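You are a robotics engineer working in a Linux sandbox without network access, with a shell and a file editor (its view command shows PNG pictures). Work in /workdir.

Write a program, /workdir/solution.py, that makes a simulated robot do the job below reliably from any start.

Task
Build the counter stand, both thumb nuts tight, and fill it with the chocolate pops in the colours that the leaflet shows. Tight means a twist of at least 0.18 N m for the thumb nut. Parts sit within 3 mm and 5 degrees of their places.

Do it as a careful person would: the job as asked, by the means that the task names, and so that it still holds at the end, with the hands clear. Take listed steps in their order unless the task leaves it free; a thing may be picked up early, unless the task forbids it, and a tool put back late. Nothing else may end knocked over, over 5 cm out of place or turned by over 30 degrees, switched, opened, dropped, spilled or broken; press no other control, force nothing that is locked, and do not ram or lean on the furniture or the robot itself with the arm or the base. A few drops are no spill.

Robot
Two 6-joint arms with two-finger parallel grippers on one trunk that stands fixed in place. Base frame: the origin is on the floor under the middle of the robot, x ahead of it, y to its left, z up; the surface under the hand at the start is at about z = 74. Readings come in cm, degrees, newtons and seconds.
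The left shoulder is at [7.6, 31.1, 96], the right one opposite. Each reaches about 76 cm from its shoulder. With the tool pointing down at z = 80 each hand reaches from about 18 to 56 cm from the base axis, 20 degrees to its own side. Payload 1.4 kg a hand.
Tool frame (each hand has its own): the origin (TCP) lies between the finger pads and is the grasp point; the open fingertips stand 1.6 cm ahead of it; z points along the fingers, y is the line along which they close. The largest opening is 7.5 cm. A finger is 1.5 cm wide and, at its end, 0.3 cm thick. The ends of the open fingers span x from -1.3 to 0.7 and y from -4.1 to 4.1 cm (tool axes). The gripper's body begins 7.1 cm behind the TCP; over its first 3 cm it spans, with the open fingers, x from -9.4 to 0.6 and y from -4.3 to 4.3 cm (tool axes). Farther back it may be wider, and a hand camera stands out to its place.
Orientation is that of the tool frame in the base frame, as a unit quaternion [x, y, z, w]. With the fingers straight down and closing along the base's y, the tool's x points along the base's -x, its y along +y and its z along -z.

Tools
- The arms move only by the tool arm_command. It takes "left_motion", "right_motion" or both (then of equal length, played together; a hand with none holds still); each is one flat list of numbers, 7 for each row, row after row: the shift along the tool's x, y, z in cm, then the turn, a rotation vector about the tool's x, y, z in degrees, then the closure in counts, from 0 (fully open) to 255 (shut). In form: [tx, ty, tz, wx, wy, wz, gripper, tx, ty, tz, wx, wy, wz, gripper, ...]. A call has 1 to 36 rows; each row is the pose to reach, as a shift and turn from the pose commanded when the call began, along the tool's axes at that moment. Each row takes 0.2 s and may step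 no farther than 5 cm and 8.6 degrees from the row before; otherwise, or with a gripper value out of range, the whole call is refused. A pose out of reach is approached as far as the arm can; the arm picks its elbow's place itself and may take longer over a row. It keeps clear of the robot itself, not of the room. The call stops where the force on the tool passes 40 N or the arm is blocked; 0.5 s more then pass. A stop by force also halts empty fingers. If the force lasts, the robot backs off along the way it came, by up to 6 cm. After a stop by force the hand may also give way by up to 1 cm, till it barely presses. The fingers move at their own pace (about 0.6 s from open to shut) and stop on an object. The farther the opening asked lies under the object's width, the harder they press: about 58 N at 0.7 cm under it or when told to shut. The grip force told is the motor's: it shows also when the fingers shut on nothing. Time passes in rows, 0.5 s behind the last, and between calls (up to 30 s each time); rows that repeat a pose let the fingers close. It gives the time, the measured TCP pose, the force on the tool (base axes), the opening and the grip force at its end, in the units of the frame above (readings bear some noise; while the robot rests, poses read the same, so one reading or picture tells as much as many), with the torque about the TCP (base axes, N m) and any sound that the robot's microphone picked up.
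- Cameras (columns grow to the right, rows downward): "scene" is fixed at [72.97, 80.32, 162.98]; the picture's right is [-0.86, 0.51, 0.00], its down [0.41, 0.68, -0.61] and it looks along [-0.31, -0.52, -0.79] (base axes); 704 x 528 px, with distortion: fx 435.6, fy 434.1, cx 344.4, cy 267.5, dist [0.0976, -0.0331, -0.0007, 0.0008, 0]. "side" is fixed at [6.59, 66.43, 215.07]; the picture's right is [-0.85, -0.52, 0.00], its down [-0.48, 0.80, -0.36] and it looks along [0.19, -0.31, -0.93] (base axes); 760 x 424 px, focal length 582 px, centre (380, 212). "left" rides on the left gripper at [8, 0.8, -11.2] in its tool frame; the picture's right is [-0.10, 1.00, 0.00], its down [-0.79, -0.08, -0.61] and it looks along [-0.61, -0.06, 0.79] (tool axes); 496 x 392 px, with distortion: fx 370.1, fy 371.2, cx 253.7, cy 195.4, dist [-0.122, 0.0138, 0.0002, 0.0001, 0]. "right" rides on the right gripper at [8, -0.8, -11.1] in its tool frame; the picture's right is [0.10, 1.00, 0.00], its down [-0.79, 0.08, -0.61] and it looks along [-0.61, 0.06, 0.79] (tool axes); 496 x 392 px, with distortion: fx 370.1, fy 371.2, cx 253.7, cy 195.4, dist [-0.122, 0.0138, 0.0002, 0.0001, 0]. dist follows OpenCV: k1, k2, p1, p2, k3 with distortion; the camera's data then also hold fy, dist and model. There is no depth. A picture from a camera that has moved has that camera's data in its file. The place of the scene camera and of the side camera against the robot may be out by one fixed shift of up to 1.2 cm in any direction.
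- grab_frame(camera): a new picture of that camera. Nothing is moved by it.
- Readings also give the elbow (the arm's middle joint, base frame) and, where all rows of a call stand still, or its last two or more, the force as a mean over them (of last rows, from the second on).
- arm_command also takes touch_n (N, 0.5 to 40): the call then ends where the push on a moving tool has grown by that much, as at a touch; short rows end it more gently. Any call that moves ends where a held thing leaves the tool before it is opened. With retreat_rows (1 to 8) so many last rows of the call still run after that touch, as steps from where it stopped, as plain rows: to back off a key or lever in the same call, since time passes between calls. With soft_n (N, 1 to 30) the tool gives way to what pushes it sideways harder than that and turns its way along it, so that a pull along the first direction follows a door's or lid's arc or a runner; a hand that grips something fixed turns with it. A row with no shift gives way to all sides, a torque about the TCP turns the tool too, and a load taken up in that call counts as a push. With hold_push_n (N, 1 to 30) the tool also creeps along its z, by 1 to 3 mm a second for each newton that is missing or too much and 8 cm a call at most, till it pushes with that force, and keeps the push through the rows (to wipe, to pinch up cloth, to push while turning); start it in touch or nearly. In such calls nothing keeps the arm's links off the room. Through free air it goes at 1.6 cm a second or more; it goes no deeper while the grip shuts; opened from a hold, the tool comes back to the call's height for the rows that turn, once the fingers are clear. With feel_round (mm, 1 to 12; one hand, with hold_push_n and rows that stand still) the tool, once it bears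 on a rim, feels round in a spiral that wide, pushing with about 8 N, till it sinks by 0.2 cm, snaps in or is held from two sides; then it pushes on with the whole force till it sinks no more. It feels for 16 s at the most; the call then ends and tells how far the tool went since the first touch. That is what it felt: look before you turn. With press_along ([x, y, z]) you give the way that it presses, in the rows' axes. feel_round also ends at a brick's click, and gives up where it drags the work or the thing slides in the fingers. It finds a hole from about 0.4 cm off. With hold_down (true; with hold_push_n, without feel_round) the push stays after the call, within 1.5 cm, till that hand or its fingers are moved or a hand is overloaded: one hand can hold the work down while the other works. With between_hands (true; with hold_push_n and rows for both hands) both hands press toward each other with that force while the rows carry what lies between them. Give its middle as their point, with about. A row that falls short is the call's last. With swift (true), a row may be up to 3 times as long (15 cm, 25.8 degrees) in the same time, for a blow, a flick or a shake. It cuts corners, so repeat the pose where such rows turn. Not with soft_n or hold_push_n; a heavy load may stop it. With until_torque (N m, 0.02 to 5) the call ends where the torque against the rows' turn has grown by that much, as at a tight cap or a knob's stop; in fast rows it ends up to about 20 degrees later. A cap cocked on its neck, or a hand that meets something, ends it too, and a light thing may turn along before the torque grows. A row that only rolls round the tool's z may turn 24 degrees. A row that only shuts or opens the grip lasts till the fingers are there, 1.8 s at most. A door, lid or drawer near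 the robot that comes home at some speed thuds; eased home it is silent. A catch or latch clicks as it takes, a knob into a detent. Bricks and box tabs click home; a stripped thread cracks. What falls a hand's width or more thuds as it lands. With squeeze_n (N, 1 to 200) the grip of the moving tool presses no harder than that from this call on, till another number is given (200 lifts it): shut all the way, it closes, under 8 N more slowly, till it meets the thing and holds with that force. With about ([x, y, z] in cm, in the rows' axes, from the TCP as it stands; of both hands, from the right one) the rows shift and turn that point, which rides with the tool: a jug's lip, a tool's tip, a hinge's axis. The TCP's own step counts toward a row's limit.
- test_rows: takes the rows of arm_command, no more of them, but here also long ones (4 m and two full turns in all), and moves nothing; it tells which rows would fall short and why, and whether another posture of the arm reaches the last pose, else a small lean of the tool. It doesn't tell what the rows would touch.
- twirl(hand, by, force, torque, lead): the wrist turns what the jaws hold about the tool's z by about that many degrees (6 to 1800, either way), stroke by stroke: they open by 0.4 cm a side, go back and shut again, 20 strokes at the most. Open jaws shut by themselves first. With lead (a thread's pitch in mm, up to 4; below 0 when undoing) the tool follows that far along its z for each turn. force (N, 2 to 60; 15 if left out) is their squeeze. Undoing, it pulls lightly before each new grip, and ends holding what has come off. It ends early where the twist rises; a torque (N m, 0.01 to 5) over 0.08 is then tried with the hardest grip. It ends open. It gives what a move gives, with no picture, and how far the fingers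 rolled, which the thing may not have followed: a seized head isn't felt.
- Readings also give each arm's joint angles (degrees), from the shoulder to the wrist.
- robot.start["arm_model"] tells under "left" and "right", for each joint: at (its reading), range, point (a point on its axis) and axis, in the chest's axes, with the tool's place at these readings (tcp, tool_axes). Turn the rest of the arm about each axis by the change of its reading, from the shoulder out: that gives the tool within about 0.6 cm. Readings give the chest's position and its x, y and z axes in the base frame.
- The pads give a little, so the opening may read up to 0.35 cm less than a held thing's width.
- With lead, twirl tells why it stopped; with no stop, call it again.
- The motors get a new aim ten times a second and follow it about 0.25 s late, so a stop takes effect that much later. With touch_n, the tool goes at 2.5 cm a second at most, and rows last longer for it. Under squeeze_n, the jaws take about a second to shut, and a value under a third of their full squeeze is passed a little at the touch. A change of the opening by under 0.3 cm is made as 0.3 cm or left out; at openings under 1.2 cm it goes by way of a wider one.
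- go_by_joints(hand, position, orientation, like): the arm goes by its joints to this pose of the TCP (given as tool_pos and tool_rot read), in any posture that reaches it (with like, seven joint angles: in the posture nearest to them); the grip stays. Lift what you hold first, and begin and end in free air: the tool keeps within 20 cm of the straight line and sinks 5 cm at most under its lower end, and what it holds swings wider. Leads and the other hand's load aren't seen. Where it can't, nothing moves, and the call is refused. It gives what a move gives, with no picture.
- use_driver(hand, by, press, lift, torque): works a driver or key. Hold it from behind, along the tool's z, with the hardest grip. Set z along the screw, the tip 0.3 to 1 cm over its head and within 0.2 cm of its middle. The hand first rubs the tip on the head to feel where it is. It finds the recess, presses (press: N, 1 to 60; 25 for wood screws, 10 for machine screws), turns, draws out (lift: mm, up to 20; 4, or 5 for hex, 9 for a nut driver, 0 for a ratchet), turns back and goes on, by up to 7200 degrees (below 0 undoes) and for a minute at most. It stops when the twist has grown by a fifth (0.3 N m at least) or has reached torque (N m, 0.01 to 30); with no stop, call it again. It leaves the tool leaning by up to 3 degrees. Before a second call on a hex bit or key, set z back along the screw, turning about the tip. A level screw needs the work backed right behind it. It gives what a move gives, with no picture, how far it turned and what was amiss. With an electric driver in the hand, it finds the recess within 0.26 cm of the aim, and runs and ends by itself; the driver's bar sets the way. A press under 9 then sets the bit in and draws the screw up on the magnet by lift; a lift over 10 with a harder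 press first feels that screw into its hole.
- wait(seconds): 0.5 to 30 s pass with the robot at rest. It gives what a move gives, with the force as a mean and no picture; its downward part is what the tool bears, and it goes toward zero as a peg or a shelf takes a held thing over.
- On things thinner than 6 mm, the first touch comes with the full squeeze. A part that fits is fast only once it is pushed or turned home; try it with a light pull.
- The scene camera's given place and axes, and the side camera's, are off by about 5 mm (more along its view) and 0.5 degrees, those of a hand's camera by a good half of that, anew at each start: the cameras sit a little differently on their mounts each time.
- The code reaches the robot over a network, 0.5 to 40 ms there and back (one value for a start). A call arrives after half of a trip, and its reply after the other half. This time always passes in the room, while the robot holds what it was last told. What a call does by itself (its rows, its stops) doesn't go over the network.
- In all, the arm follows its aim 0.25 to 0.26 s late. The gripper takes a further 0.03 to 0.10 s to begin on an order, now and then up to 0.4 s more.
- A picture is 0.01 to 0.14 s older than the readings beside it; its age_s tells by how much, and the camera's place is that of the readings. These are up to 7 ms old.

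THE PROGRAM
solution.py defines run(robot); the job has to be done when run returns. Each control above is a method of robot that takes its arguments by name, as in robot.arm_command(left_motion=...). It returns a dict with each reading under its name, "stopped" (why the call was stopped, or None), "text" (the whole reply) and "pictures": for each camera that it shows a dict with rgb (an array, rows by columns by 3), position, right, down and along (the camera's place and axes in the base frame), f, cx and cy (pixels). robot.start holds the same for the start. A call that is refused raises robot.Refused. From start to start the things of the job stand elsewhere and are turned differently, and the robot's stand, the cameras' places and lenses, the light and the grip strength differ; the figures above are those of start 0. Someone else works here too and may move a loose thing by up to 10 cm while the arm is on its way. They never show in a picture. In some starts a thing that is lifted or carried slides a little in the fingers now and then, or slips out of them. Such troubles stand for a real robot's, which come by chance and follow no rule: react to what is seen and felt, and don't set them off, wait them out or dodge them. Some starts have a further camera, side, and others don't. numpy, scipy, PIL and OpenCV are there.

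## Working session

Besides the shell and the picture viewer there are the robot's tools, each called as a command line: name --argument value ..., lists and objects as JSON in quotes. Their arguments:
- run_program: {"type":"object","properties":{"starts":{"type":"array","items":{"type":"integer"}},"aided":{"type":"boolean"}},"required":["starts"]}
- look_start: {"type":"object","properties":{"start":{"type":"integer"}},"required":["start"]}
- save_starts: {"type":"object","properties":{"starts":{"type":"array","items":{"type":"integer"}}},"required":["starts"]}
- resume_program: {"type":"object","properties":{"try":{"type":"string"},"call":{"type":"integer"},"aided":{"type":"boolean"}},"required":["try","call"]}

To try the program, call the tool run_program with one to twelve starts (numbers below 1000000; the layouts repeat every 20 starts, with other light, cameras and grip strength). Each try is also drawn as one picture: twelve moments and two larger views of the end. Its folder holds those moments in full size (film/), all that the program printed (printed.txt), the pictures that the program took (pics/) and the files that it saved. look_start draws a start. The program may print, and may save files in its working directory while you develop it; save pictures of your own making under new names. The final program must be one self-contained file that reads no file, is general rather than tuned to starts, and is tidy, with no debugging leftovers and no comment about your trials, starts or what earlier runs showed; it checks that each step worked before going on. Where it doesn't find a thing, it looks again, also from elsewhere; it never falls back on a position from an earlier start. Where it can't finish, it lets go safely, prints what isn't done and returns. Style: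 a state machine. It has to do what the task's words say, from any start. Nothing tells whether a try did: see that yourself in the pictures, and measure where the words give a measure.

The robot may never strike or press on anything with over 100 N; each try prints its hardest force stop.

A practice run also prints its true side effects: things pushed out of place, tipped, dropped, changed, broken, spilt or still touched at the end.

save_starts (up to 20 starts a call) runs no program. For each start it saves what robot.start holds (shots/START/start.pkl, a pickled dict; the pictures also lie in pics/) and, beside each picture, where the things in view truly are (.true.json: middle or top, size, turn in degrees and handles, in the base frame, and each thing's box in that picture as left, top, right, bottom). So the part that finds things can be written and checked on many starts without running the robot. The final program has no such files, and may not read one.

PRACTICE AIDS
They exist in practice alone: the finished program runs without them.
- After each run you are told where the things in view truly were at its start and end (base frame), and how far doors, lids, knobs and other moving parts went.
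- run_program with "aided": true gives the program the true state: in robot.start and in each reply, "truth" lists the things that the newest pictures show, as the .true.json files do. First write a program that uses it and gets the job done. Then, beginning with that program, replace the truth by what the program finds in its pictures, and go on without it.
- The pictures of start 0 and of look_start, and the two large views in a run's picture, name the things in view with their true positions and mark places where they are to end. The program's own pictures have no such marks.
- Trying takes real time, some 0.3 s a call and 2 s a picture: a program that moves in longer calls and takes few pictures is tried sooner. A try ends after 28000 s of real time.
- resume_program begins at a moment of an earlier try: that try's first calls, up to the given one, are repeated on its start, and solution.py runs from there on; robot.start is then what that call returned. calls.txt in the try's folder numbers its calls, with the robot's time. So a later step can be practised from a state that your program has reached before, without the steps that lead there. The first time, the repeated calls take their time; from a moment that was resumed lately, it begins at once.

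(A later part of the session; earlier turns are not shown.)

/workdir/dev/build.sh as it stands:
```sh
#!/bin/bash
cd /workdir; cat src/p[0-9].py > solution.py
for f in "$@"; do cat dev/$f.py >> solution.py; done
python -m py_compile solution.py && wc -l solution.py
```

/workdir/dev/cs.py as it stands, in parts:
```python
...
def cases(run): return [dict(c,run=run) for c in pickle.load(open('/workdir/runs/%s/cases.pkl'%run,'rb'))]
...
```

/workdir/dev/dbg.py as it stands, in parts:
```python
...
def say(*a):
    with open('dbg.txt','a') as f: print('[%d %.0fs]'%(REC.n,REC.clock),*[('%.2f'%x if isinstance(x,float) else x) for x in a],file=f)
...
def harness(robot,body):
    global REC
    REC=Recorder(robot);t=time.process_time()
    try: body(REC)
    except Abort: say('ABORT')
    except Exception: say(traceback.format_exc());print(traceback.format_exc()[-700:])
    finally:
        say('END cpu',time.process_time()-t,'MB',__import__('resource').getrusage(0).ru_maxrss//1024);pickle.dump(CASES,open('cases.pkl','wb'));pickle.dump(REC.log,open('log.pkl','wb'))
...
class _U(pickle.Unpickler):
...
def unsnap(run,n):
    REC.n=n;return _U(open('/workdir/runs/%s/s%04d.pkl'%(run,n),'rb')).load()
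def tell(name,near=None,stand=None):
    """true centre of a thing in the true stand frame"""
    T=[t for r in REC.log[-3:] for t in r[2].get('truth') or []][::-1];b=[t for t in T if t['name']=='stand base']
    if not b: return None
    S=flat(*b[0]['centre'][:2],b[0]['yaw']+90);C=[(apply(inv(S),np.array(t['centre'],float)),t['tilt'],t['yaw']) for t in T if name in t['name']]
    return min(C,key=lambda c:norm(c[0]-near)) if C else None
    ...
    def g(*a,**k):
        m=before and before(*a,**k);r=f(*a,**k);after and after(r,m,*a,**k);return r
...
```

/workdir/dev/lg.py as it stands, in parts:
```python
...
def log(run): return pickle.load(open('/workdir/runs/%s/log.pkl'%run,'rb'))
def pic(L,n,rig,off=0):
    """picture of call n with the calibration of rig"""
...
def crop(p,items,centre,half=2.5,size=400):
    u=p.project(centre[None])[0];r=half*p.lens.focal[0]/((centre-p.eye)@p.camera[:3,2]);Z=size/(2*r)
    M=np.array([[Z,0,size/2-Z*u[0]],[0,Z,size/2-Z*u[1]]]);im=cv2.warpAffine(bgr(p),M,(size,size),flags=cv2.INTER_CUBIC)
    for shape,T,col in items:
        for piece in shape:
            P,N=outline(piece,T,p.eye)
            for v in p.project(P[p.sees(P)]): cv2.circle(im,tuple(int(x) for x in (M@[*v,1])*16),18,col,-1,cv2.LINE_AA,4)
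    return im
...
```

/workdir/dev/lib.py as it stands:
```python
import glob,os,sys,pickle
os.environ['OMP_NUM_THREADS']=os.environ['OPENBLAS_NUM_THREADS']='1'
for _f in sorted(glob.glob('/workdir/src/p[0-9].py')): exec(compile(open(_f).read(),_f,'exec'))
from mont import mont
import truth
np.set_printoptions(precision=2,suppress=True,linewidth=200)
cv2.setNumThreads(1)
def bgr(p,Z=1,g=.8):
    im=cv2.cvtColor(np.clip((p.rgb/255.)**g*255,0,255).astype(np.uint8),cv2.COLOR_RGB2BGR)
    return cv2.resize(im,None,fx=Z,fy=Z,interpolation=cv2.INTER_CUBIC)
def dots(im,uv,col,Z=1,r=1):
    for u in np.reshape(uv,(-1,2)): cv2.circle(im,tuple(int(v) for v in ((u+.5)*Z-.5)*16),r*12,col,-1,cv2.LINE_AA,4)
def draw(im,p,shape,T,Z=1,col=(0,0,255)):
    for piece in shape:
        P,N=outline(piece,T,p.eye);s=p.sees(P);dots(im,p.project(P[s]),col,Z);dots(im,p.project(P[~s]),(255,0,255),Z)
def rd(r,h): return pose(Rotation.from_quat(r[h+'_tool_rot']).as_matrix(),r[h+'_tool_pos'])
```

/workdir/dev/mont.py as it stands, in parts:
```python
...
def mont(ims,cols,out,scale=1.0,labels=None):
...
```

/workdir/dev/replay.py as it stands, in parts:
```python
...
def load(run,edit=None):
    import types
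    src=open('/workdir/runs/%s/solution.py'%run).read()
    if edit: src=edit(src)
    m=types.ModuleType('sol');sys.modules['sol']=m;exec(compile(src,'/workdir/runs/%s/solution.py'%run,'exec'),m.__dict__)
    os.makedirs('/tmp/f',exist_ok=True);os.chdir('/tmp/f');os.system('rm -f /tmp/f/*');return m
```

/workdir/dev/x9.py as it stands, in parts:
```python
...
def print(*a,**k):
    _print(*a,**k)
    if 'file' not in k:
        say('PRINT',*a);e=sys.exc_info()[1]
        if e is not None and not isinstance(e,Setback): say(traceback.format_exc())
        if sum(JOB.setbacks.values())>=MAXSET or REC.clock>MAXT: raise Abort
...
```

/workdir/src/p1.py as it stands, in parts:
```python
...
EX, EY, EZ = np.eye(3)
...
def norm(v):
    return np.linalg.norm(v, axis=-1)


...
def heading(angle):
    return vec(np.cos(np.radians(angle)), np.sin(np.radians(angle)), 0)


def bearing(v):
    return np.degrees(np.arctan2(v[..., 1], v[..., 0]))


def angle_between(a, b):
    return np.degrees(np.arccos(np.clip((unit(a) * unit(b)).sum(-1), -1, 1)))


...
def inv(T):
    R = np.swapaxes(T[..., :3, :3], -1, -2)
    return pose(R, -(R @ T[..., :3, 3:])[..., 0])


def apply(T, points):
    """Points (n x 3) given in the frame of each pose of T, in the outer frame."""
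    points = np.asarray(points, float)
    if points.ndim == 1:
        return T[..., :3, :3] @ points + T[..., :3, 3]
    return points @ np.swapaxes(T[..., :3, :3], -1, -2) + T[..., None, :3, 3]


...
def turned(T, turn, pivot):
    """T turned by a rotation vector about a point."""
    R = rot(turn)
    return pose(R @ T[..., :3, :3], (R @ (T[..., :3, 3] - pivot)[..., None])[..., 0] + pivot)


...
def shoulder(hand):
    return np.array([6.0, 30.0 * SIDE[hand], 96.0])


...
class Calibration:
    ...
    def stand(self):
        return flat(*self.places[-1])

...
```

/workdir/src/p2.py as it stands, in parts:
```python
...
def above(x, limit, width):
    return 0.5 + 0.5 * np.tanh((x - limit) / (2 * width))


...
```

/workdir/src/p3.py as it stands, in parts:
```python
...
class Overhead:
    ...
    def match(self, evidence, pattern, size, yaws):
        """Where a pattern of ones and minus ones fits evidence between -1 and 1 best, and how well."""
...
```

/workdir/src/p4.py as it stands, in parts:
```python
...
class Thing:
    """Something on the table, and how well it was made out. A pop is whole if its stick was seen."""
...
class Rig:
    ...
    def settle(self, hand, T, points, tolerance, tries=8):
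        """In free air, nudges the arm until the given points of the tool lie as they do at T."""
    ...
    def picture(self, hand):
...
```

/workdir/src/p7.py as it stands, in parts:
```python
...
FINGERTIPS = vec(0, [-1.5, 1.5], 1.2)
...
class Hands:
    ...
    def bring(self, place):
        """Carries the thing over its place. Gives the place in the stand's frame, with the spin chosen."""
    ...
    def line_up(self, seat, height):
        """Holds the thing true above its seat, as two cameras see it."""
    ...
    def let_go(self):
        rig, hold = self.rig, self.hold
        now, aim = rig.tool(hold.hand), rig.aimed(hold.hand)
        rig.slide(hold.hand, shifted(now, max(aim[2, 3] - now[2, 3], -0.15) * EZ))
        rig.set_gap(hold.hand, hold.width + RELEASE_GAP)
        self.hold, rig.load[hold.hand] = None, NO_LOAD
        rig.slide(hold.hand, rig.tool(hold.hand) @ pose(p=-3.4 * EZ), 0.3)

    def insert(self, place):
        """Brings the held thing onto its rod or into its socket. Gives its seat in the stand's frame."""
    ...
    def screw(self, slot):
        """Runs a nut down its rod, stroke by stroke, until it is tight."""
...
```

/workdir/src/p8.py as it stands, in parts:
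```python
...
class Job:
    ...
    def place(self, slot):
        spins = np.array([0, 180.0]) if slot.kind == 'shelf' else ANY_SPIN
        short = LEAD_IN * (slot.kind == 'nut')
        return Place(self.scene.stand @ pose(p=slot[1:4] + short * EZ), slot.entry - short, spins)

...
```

```bash
cd /workdir/dev; cat > x12.py <<'E'
MAXSET=3;MAXT=9000
def body(robot):
    global JOB
    j=JOB=unsnap('026_start211',1065);j.rig.reply=robot.start;H=j.hands;rig=j.rig;hold=H.hold;slot=j.slot
    seat=H.bring(j.place(slot));H.line_up(seat,2.5)
    def tilt(): return tell('nut',np.array(slot[1:4])+3*EZ)[1]
    say('tilt',tilt());g0=hold.grip.copy();res={}
    for a in (-11,11):
        hold.grip=turned(g0,a*EY,g0[:3,3]);rig.settle(hold.hand,H.above(seat,2.5),FINGERTIPS,0.2,3);rig.picture(hold.hand);res[a]=tilt();say('a',a,res[a])
    a=max(res,key=res.get);hold.grip=turned(g0,a*EY,g0[:3,3])
    seat=H.insert(j.place(slot));say('in',tell('nut',np.array(slot[1:4])));H.let_go();rig.picture(hold.hand);say('free',tell('nut',np.array(slot[1:4])))
    j.scene.mounted[slot]=Thing('nut',seat)
    try: H.screw(slot);say('tight')
    except Setback as e: say('PRINT',e)
    say('end',tell('nut',np.array(slot[1:4])))
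def run(robot): harness(robot,body)
E
./build.sh dbg x12; grep -n "^ *106[3-6]\b" ../runs/026_start211/calls.txt | cut -c1-150; sed -n '1064,1067p' ../runs/026_start211/calls.txt | cut -c1-120
```

```text
2639 solution.py
1063:1063 1882.6 s arm_command
1064:1064 1883.6 s wait
1065:1065 1883.6 s grab_frame
1066:1066 1891.7 s arm_command
1064 1883.6 s wait
1065 1883.6 s grab_frame
1066 1891.7 s arm_command
1067 1894.0 s arm_command
```

```bash
cd /workdir/dev; sed -i 's/H=j.hands;rig=j.rig;/REC.mark=REC.n;H=j.hands;rig=j.rig;/' x12.py; ./build.sh dbg x12
```

```text
2639 solution.py
```

resume_program --try "026_start211" --call 1065 --aided true

```text
start 211: the program ran to its end; ended at 2288 s after 184 calls; force stops 0; side effects: none; picture: runs/027_start211/film.png
truly, at the start (base frame, cm): stand base middle [37.8, 32.0, 78.7], turned 90.0 degrees; stand shelf middle [25.6, 36.5, 76.6], turned -89.0 degrees; wooden pillar middle [54.4, 49.3, 76.5], turned 22.0 degrees; wooden pillar middle [53.3, -8.0, 76.5], turned 9.0 degrees; milk chocolate pop middle [68.9, 56.9, 74.9], turned -149.0 degrees; white chocolate pop middle [20.9, 13.5, 74.7], turned 92.0 degrees; ruby chocolate pop middle [52.1, 22.0, 74.9], turned 69.0 degrees; milk chocolate pop middle [54.8, 37.3, 74.9], turned -54.0 degrees; white chocolate pop middle [57.5, 72.5, 74.9], turned -173.0 degrees; ruby chocolate pop middle [40.8, -4.5, 74.9], turned -88.0 degrees; milk chocolate pop middle [23.8, 58.7, 74.9], turned 50.0 degrees; white chocolate pop middle [46.5, 78.0, 74.9], turned -135.0 degrees; ruby chocolate pop middle [53.5, 8.5, 74.9], turned -107.0 degrees; thumb nut middle [66.1, 67.6, 74.8], turned 139.0 degrees; thumb nut middle [24.2, -9.9, 74.8],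 turned -50.0 degrees; shelf rest middle [25.6, 36.5, 74.6], turned -89.0 degrees
truly, at the end (base frame, cm): stand base middle [38.2, 31.7, 78.7], turned 91.0 degrees; stand shelf middle [34.1, 31.6, 82.6], turned -89.0 degrees; wooden pillar middle [34.2, 19.2, 78.7], turned 32.0 degrees; wooden pillar middle [33.7, 44.2, 78.7], turned 140.0 degrees; milk chocolate pop middle [68.9, 56.9, 74.9], turned -149.0 degrees; white chocolate pop middle [56.8, 54.1, 74.9], turned -113.0 degrees; ruby chocolate pop middle [52.1, 22.0, 74.9], turned 69.0 degrees; milk chocolate pop middle [54.8, 37.3, 74.9], turned -54.0 degrees; white chocolate pop middle [57.5, 72.5, 74.9], turned -173.0 degrees; ruby chocolate pop middle [40.8, -4.5, 74.9], turned -88.0 degrees; milk chocolate pop middle [23.8, 58.7, 74.9], turned 50.0 degrees; white chocolate pop middle [33.6, -14.9, 74.9], turned -158.0 degrees; ruby chocolate pop middle [53.5, 8.5, 74.9], turned -107.0 degrees; thumb nut middle [34.3, 19.2, 83.0], turned 22.0 degrees; thumb nut middle [33.7, 44.1, 83.0], turned -146.0 degrees; shelf rest middle [25.6, 36.5, 74.6], turned -89.0 degrees
```

```bash
cd /workdir/dev; grep -E "tilt |\] a |\] in |free|tight|PRINT|end|LOWER|NUT|WIND" ../runs/027_start211/dbg.txt | cut -c1-150 | head -24; tail -n 3 ../runs/027_start211/dbg.txt | cut -c1-150
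```

```text
[1071 1900s] tilt 168
[1072 1900s] a -11 168
[1076 1905s] a 11 158
[1089 1919s] in (array([  4.18, -12.47,   9.5 ]), 179, 75.0)
[1094 1924s] free (array([  4.18, -12.47,   9.  ]), 180, 75.0)
[1249 2288s] PRINT the nut does not come tight
[1249 2288s] end (array([  4.28, -12.48,   9.  ]), 180, -146.0)
[1249 2288s] PRINT the nut does not come tight
[1249 2288s] end (array([  4.28, -12.48,   9.  ]), 180, -146.0)
[1249 2288s] END cpu 5.50 MB 159
```

```bash
cd /workdir/dev; cat > tmp.py <<'E'
from lg import *
ims=[];lab=[]
for run,ns in (('026_start211',(243,438,455,913,1023,1024,1025,1026,1027,1028,1032,1053,1056,1057,1058,1065,1070,1071)),):
    L=log(run);j=unsnap(run,243);C=pickle.load(open('/workdir/runs/%s/cases.pkl'%run,'rb'))
    for c in C:
        if c['kind']=='nut' and (c['n'] in (243,452) or c['n']>910):
            d=c['pics'][-1];p=pic(L,d['n'],j.rig);p.camera=d['camera'];T=c['result'][0]
            ims.append(crop(p,[],T[:3,3],2.2,260));lab.append('%d %s'%(c['n'],c['who'][0][:8]))
mont(ims[:12],4,'/workdir/v/a.png',1,lab)
E
python tmp.py
```

```text
(no output)
```

View /workdir/v/a.png

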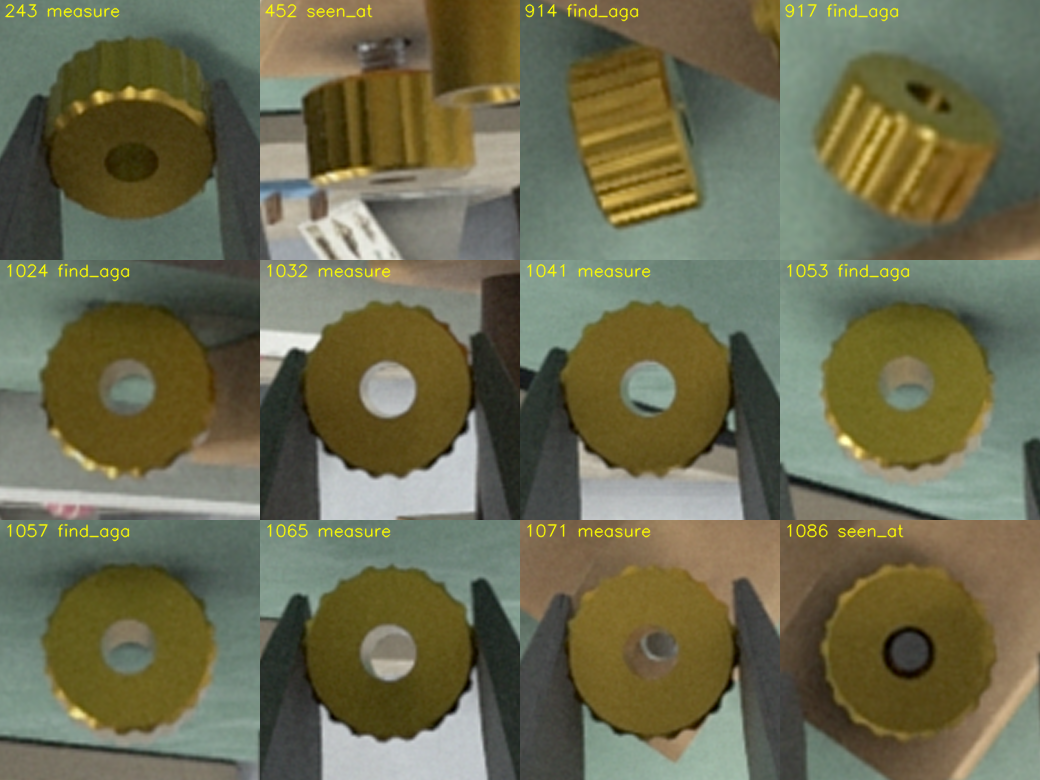

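```bash
cd /workdir/dev; cat > tmp.py <<'E'
import glob,re,os,numpy as np
fin=[];
for run in sorted(glob.glob('/workdir/runs/02[456]_start*')):
    txt=open(run+'/dbg.txt').read().splitlines();out=[];cur=None
    for l in txt:
        if ' STATE ' in l:
            if cur: out.append(' '.join(cur))
            cur=[] if "put ('nut'" in l else None
        elif cur is not None:
            if 'LOWER' in l: v=float(l.split()[4]);cur.append('%.2f'%v);fin.append(v)
            if 'RUB' in l: cur.append('r' if 'True' in l else 'X')
    print(run[-3:],' | '.join(out))
fin=np.array(fin);print(np.sort(fin[fin<.3]))
E
python tmp.py
```

```text
160 0.04 | -0.00
161 0.01 | 0.02
162 -0.08 | 0.44 r 0.05
163 0.05 | 0.43 r -0.07
166 0.01 | 0.06
169 0.01 | 0.02
171 0.01 | -0.03
172 0.50 r -0.02 | 0.42 X 0.43 r -0.10
176 0.00 | -0.04
177 0.47 X 0.05 | -0.02
178 0.06 | 0.48 r 0.06
179 -0.04 | 0.03
182 0.36 r -0.11 | 0.47 r 0.02
183 -0.01 | -0.06
184 0.42 X 0.41 X 0.48 X 0.41 X -0.00 | 0.02
185 0.01 | 0.10
186 0.01 | 0.01
187 0.06 | 0.01
188 0.03 | 0.47 r 0.04
190 0.52 X -0.01 | 0.09
192 -0.01 | 0.06
193 0.05 | 0.44 r -0.07
194 0.52 X 0.44 X 0.42 r -0.06 | -0.01
195 -0.00 | -0.05
196 -0.00 | 0.37 r -0.07
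197 -0.04 | 0.04
198 0.47 X 0.46 X 0.46 X 0.46 X 0.05 | 0.61 X 0.28 r -0.18
199 0.02 | 0.07
200 -0.02 | -0.01
201 
202 0.45 X 0.42 r -0.12 | 0.01
208 0.47 X 0.43 X 0.52 X 0.45 X 0.05
209 0.07 | 0.32 r -0.03
211 0.46 X 0.42 X 0.06 | 0.46 r -0.07 | -0.32
213 0.43 X 0.01 | 0.34 r -0.16
214 0.43 X 0.44 X 0.39 X 0.38 X 0.41 X | 0.54 X 0.47 r -0.05 | 0.54 X 0.47 X 0.46 X 0.51 X -0.01
[-0.32 -0.18 -0.16 -0.12 -0.11 -0.1  -0.08 -0.07 -0.07 -0.07 -0.07 -0.06
 -0.06 -0.05 -0.05 -0.04 -0.04 -0.04 -0.03 -0.03 -0.02 -0.02 -0.02 -0.01
 -0.01 -0.01 -0.01 -0.01 -0.01 -0.   -0.   -0.   -0.   -0.    0.01  0.01
  0.01  0.01  0.01  0.01  0.01  0.01  0.01  0.01  0.02  0.02  0.02  0.02
  0.02  0.03  0.03  0.04  0.04  0.04  0.05  0.05  0.05  0.05  0.05  0.05
  0.06  0.06  0.06  0.06  0.06  0.06  0.07  0.07  0.09  0.1   0.28]
```

```bash
cd /workdir/dev; cat > tmp.py <<'E'
from lg import *
import re
for run in sorted(glob.glob('/workdir/runs/02[56]_start*')):
    run=os.path.basename(run);txt=open('/workdir/runs/%s/dbg.txt'%run).read().splitlines()
    if not any('RUB False' in l for l in txt): continue
    L=log(run);cur=False
    def tr(n,name,near):
        c=[np.array(t['centre']) for t in L[n][2].get('truth') or [] if name in t['name']];return min(c,key=lambda c:norm(c-near)) if c else None
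    for i,l in enumerate(txt):
        n=int(re.match(r'\[(\d+)',l).group(1)) if l[0]=='[' else 0
        if ' STATE ' in l:
            cur="put ('nut'" in l
            if cur: j=unsnap(run,n);rod=apply(j.scene.stand,np.array(j.slot[1:4]));h=j.hands.hold.hand;g=j.hands.hold.grip;print(run[-3:],h,'d %.0f'%norm((rod-shoulder(h))[:2]),'grip',g[:3,3].round(1),'tilt %.0f'%angle_between(g[:3,2],-EZ))
        elif cur and 'LOWER' in l and float(l.split()[4])>.3:
            k=n;a=tr(k,'nut',rod);p=tr(k,'pillar',rod);v=np.array(re.findall(r'-?\d+\.\d*',l.split('mouth')[1].split('TRUE')[0]),float)
            # range of rub
            P=[];r=''
            for l2 in txt[i+1:i+14]:
                if 'RUB' in l2: r=l2.split()[3];break
                m=int(re.match(r'\[(\d+)',l2).group(1));P.append(tr(m,'nut',rod)[:2]-tr(m,'pillar',rod)[:2])
            P=np.array(P or [[0,0]])
            print('    ',n,'true off',(a-p)[:2].round(1),'model off',(j.scene.stand[:3,:3]@(v[7:10]-j.slot[1:4]))[:2].round(2),'rub x',P[:,0].min().round(1),P[:,0].max().round(1),'y',P[:,1].min().round(1),P[:,1].max().round(1),r,'pillar moved',(tr(m,'pillar',rod)-p)[:2].round(1))
E
python tmp.py | awk '/^ /{if(h){print h;h=""};print;next}{h=$0}'
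```

```text
184 left d 42 grip [0.2 0.  1.1] tilt 15
     288 true off [ 0.  -0.2] model off [ 0.1  -0.01] rub x 0.0 0.1 y -0.2 0.3 False pillar moved [0. 0.]
     313 true off [0.1 0. ] model off [ 0.09 -0.01] rub x 0.1 0.2 y -0.1 0.0 False pillar moved [0. 0.]
     337 true off [-0.1 -0.3] model off [-0.1  -0.12] rub x -0.1 0.4 y -0.5 0.0 False pillar moved [0. 0.]
     362 true off [ 0.1 -0.1] model off [0.16 0.02] rub x 0.2 0.3 y -0.1 0.0 False pillar moved [0. 0.]
190 left d 50 grip [-0.   0.   1.1] tilt 14
     335 true off [ 0.  -0.2] model off [ 0.01 -0.02] rub x 0.0 0.1 y -0.2 -0.1 False pillar moved [0.1 0. ]
194 left d 47 grip [ 0.2 -0.   1.1] tilt 12
     312 true off [0.1 0.2] model off [-0.01  0.07] rub x 0.1 0.3 y -0.1 0.2 False pillar moved [0. 0.]
     336 true off [0.2 0.1] model off [0.09 0.09] rub x 0.2 0.2 y 0.1 0.1 False pillar moved [0. 0.]
     361 true off [ 0.  -0.2] model off [-0.03 -0.18] rub x 0.0 0.1 y -0.2 0.1 True pillar moved [0.  0.1]
198 left d 42 grip [0.2 0.  1.2] tilt 13
     287 true off [ 0.  -0.3] model off [-0.05  0.05] rub x 0.0 0.2 y -0.3 -0.2 False pillar moved [0. 0.]
     311 true off [ 0.1 -0.2] model off [ 0.11 -0.01] rub x 0.1 0.2 y -0.4 -0.2 False pillar moved [0. 0.]
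     336 true off [ 0.1 -0.3] model off [ 0.04 -0.12] rub x 0.1 0.1 y -0.5 -0.3 False pillar moved [0. 0.]
     361 true off [ 0.2 -0.2] model off [0.25 0.02] rub x 0.2 0.3 y -0.3 -0.2 False pillar moved [0. 0.]
198 left d 50 grip [ 0.1 -0.   1.1] tilt 20
     541 true off [ 0.2 -0.1] model off [-0.02 -0.09] rub x 0.2 0.4 y -0.3 -0.1 False pillar moved [0. 0.]
202 left d 50 grip [ 0.5 -0.   1.1] tilt 54
     476 true off [ 0.3 -0.3] model off [ 0.31 -0.  ] rub x -0.2 0.5 y -0.5 -0.1 False pillar moved [0. 0.]
     501 true off [ 0.2 -0.2] model off [ 0.26 -0.  ] rub x -0.1 0.5 y -0.2 0.0 True pillar moved [-0.2  0. ]
208 left d 50 grip [0.2 0.  1. ] tilt 20
     429 true off [ 0.  -0.1] model off [ 0.15 -0.04] rub x 0.0 0.1 y -0.1 0.1 False pillar moved [0. 0.]
     454 true off [ 0.  -0.2] model off [ 0.09 -0.02] rub x 0.0 0.1 y -0.3 -0.1 False pillar moved [0. 0.]
     478 true off [-0.1 -0.4] model off [-0.05 -0.15] rub x 0.0 0.2 y -0.5 -0.2 False pillar moved [0. 0.]
     503 true off [ 0.1 -0.2] model off [0.22 0.01] rub x 0.2 0.3 y -0.3 -0.2 False pillar moved [0. 0.]
211 left d 30 grip [0.2 0.  0.9] tilt 7
     256 true off [0.2 0. ] model off [0.05 0.02] rub x 0.2 0.3 y 0.0 0.0 False pillar moved [0. 0.]
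     280 true off [ 0.3 -0.1] model off [ 0.08 -0.04] rub x 0.3 0.3 y -0.2 -0.1 False pillar moved [0. 0.]
211 left d 30 grip [0.2 0.  1. ] tilt 54
     438 true off [ 0.3 -0.3] model off [ 0.27 -0.17] rub x -0.1 0.4 y -0.4 0.1 True pillar moved [-0.1  0. ]
213 left d 43 grip [0. 0. 1.] tilt 15
     244 true off [0.2 0. ] model off [ 0.1  -0.01] rub x 0.2 0.2 y -0.1 0.0 False pillar moved [0. 0.]
213 right d 63 grip [ 0.3 -0.   1.1] tilt 48
     427 true off [-0.1  0.4] model off [0.09 0.16] rub x -0.1 0.2 y -0.1 0.6 True pillar moved [-0.1  0. ]
214 left d 47 grip [0.  0.  0.9] tilt 15
     328 true off [ 0.1 -0.2] model off [ 0.07 -0.01] rub x 0.1 0.1 y -0.2 0.1 False pillar moved [0. 0.]
     352 true off [ 0.1 -0.1] model off [0.06 0.05] rub x 0.1 0.1 y -0.2 -0.1 False pillar moved [0. 0.]
     377 true off [ 0.  -0.4] model off [-0.04 -0.1 ] rub x 0.0 0.1 y -0.4 -0.3 False pillar moved [0. 0.]
     403 true off [ 0.2 -0.3] model off [ 0.23 -0.09] rub x 0.2 0.3 y -0.3 -0.2 False pillar moved [0. 0.]
     429 true off [ 0.1 -0.1] model off [0.03 0.18] rub x 0.1 0.1 y -0.1 -0.1 False pillar moved [0. 0.]
214 left d 47 grip [0.2 0.1 0.9] tilt 16
     459 true off [ 0.1 -0.2] model off [0.02 0.16] rub x 0.1 0.2 y -0.2 -0.1 False pillar moved [0. 0.]
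     482 true off [ 0.2 -0.2] model off [ 0.09 -0.05] rub x -0.1 0.2 y -0.2 0.1 True pillar moved [-0.1 -0.1]
214 left d 50 grip [0.3 0.  1.1] tilt 30
     643 true off [ 0.1 -0.2] model off [ 0.18 -0.07] rub x 0.0 0.3 y -0.2 0.0 False pillar moved [0. 0.]
     666 true off [ 0.  -0.1] model off [ 0.08 -0.01] rub x 0.0 0.2 y -0.2 -0.1 False pillar moved [0. 0.]
     691 true off [-0.1 -0.3] model off [ 0.03 -0.16] rub x -0.1 0.1 y -0.3 -0.2 False pillar moved [0. 0.]
     716 true off [ 0.2 -0.3] model off [ 0.28 -0.04] rub x 0.1 0.4 y -0.3 0.0 False pillar moved [0. 0.]
```

```bash
cd /workdir/dev; cat > tmp.py <<'E'
from lg import *
import re
R=[]
for run in sorted(glob.glob('/workdir/runs/02[456]_start*')):
    run=os.path.basename(run);txt=open('/workdir/runs/%s/dbg.txt'%run).read().splitlines()
    L=log(run);cur=False
    def tr(n,name,near):
        c=[np.array(t['centre']) for t in L[n][2].get('truth') or [] if name in t['name']];return min(c,key=lambda c:norm(c-near)) if c else None
    for i,l in enumerate(txt):
        n=int(re.match(r'\[(\d+)',l).group(1)) if l[0]=='[' else 0
        if ' STATE ' in l:
            cur="put ('nut'" in l
            if cur:
                j=unsnap(run,n);rod=apply(j.scene.stand,np.array(j.slot[1:4]));h=j.hands.hold.hand;S=j.scene.stand
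                e=[int(re.match(r'\[(\d+)',x).group(1)) for x in txt[i+1:] if ' STATE ' in x][0];a,p=tr(e,'nut',rod),tr(e,'pillar',rod)
                cur=a is not None and p is not None and norm((a-p)[:2])<.3
                if cur: off=a-p;sh=apply(inv(S),tr(e,'stand shelf',rod))-apply(inv(S),tr(e,'stand base',rod))
        elif cur and 'MEAS' in l:
            v=np.array(re.findall(r'-?\d+\.\d*',l.split('MEAS')[1].split('TRUE')[0]),float);a,p=tr(n,'nut',rod),tr(n,'pillar',rod)
            if a is None or p is None: continue
            err=(a-p-off)[:2]-(S[:3,:3]@(v[:3]-j.slot[1:4]))[:2];m=n
            while h+'_tool_pos' not in L[m][2]: m-=1
            T=rd(L[m][2],h);R.append((int(run[-3:]),h=='left',j.slot.y,*err,a[2]-74-v[2],bearing(T[:3,0]),angle_between(T[:3,2],-EZ),sh[0]-4.2,sh[1]))
R=np.array(R);pickle.dump(R,open('/tmp/R.pkl','wb'))
for name,k in (('all',R[:,0]>0),('left +',(R[:,1]>0)&(R[:,2]>0)),('left -',(R[:,1]>0)&(R[:,2]<0)),('right',R[:,1]==0)): print(name,k.sum(),R[k,3:6].mean(0),R[k,3:6].std(0))
x=heading(R[:,6])[:,:2];y=heading(R[:,6]+90)[:,:2];print('tool x,y',(R[:,3:5]*x).sum(1).mean(),(R[:,3:5]*y).sum(1).mean())
print(np.corrcoef(R[:,[3,4,8,9]].T).round(2))
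for b in range(-180,180,45):
    k=(R[:,6]>=b)&(R[:,6]<b+45)
    if k.sum(): print(b,k.sum(),R[k,3:6].mean(0),R[k,3:6].std(0))
E
python tmp.py
```

```text
all 121 [ 0.02 -0.02 -0.02] [0.07 0.08 0.06]
left + 72 [ 0.03 -0.03 -0.02] [0.07 0.08 0.05]
left - 35 [-0.01 -0.01 -0.04] [0.07 0.08 0.08]
right 14 [ 0.01 -0.02 -0.03] [0.06 0.07 0.05]
tool x,y -0.012340750828378022 0.023968596988677128
[[ 1.   -0.2   0.07  0.11]
 [-0.2   1.    0.25  0.49]
 [ 0.07  0.25  1.    0.04]
 [ 0.11  0.49  0.04  1.  ]]
-180 61 [ 0.03 -0.03 -0.02] [0.07 0.09 0.06]
-135 2 [ 0.04 -0.08 -0.04] [0.03 0.01 0.  ]
-90 3 [ 0.1  -0.   -0.03] [0.06 0.07 0.04]
90 4 [-0.01 -0.01 -0.01] [0.04 0.04 0.03]
135 51 [ 0.   -0.01 -0.03] [0.08 0.06 0.06]
```

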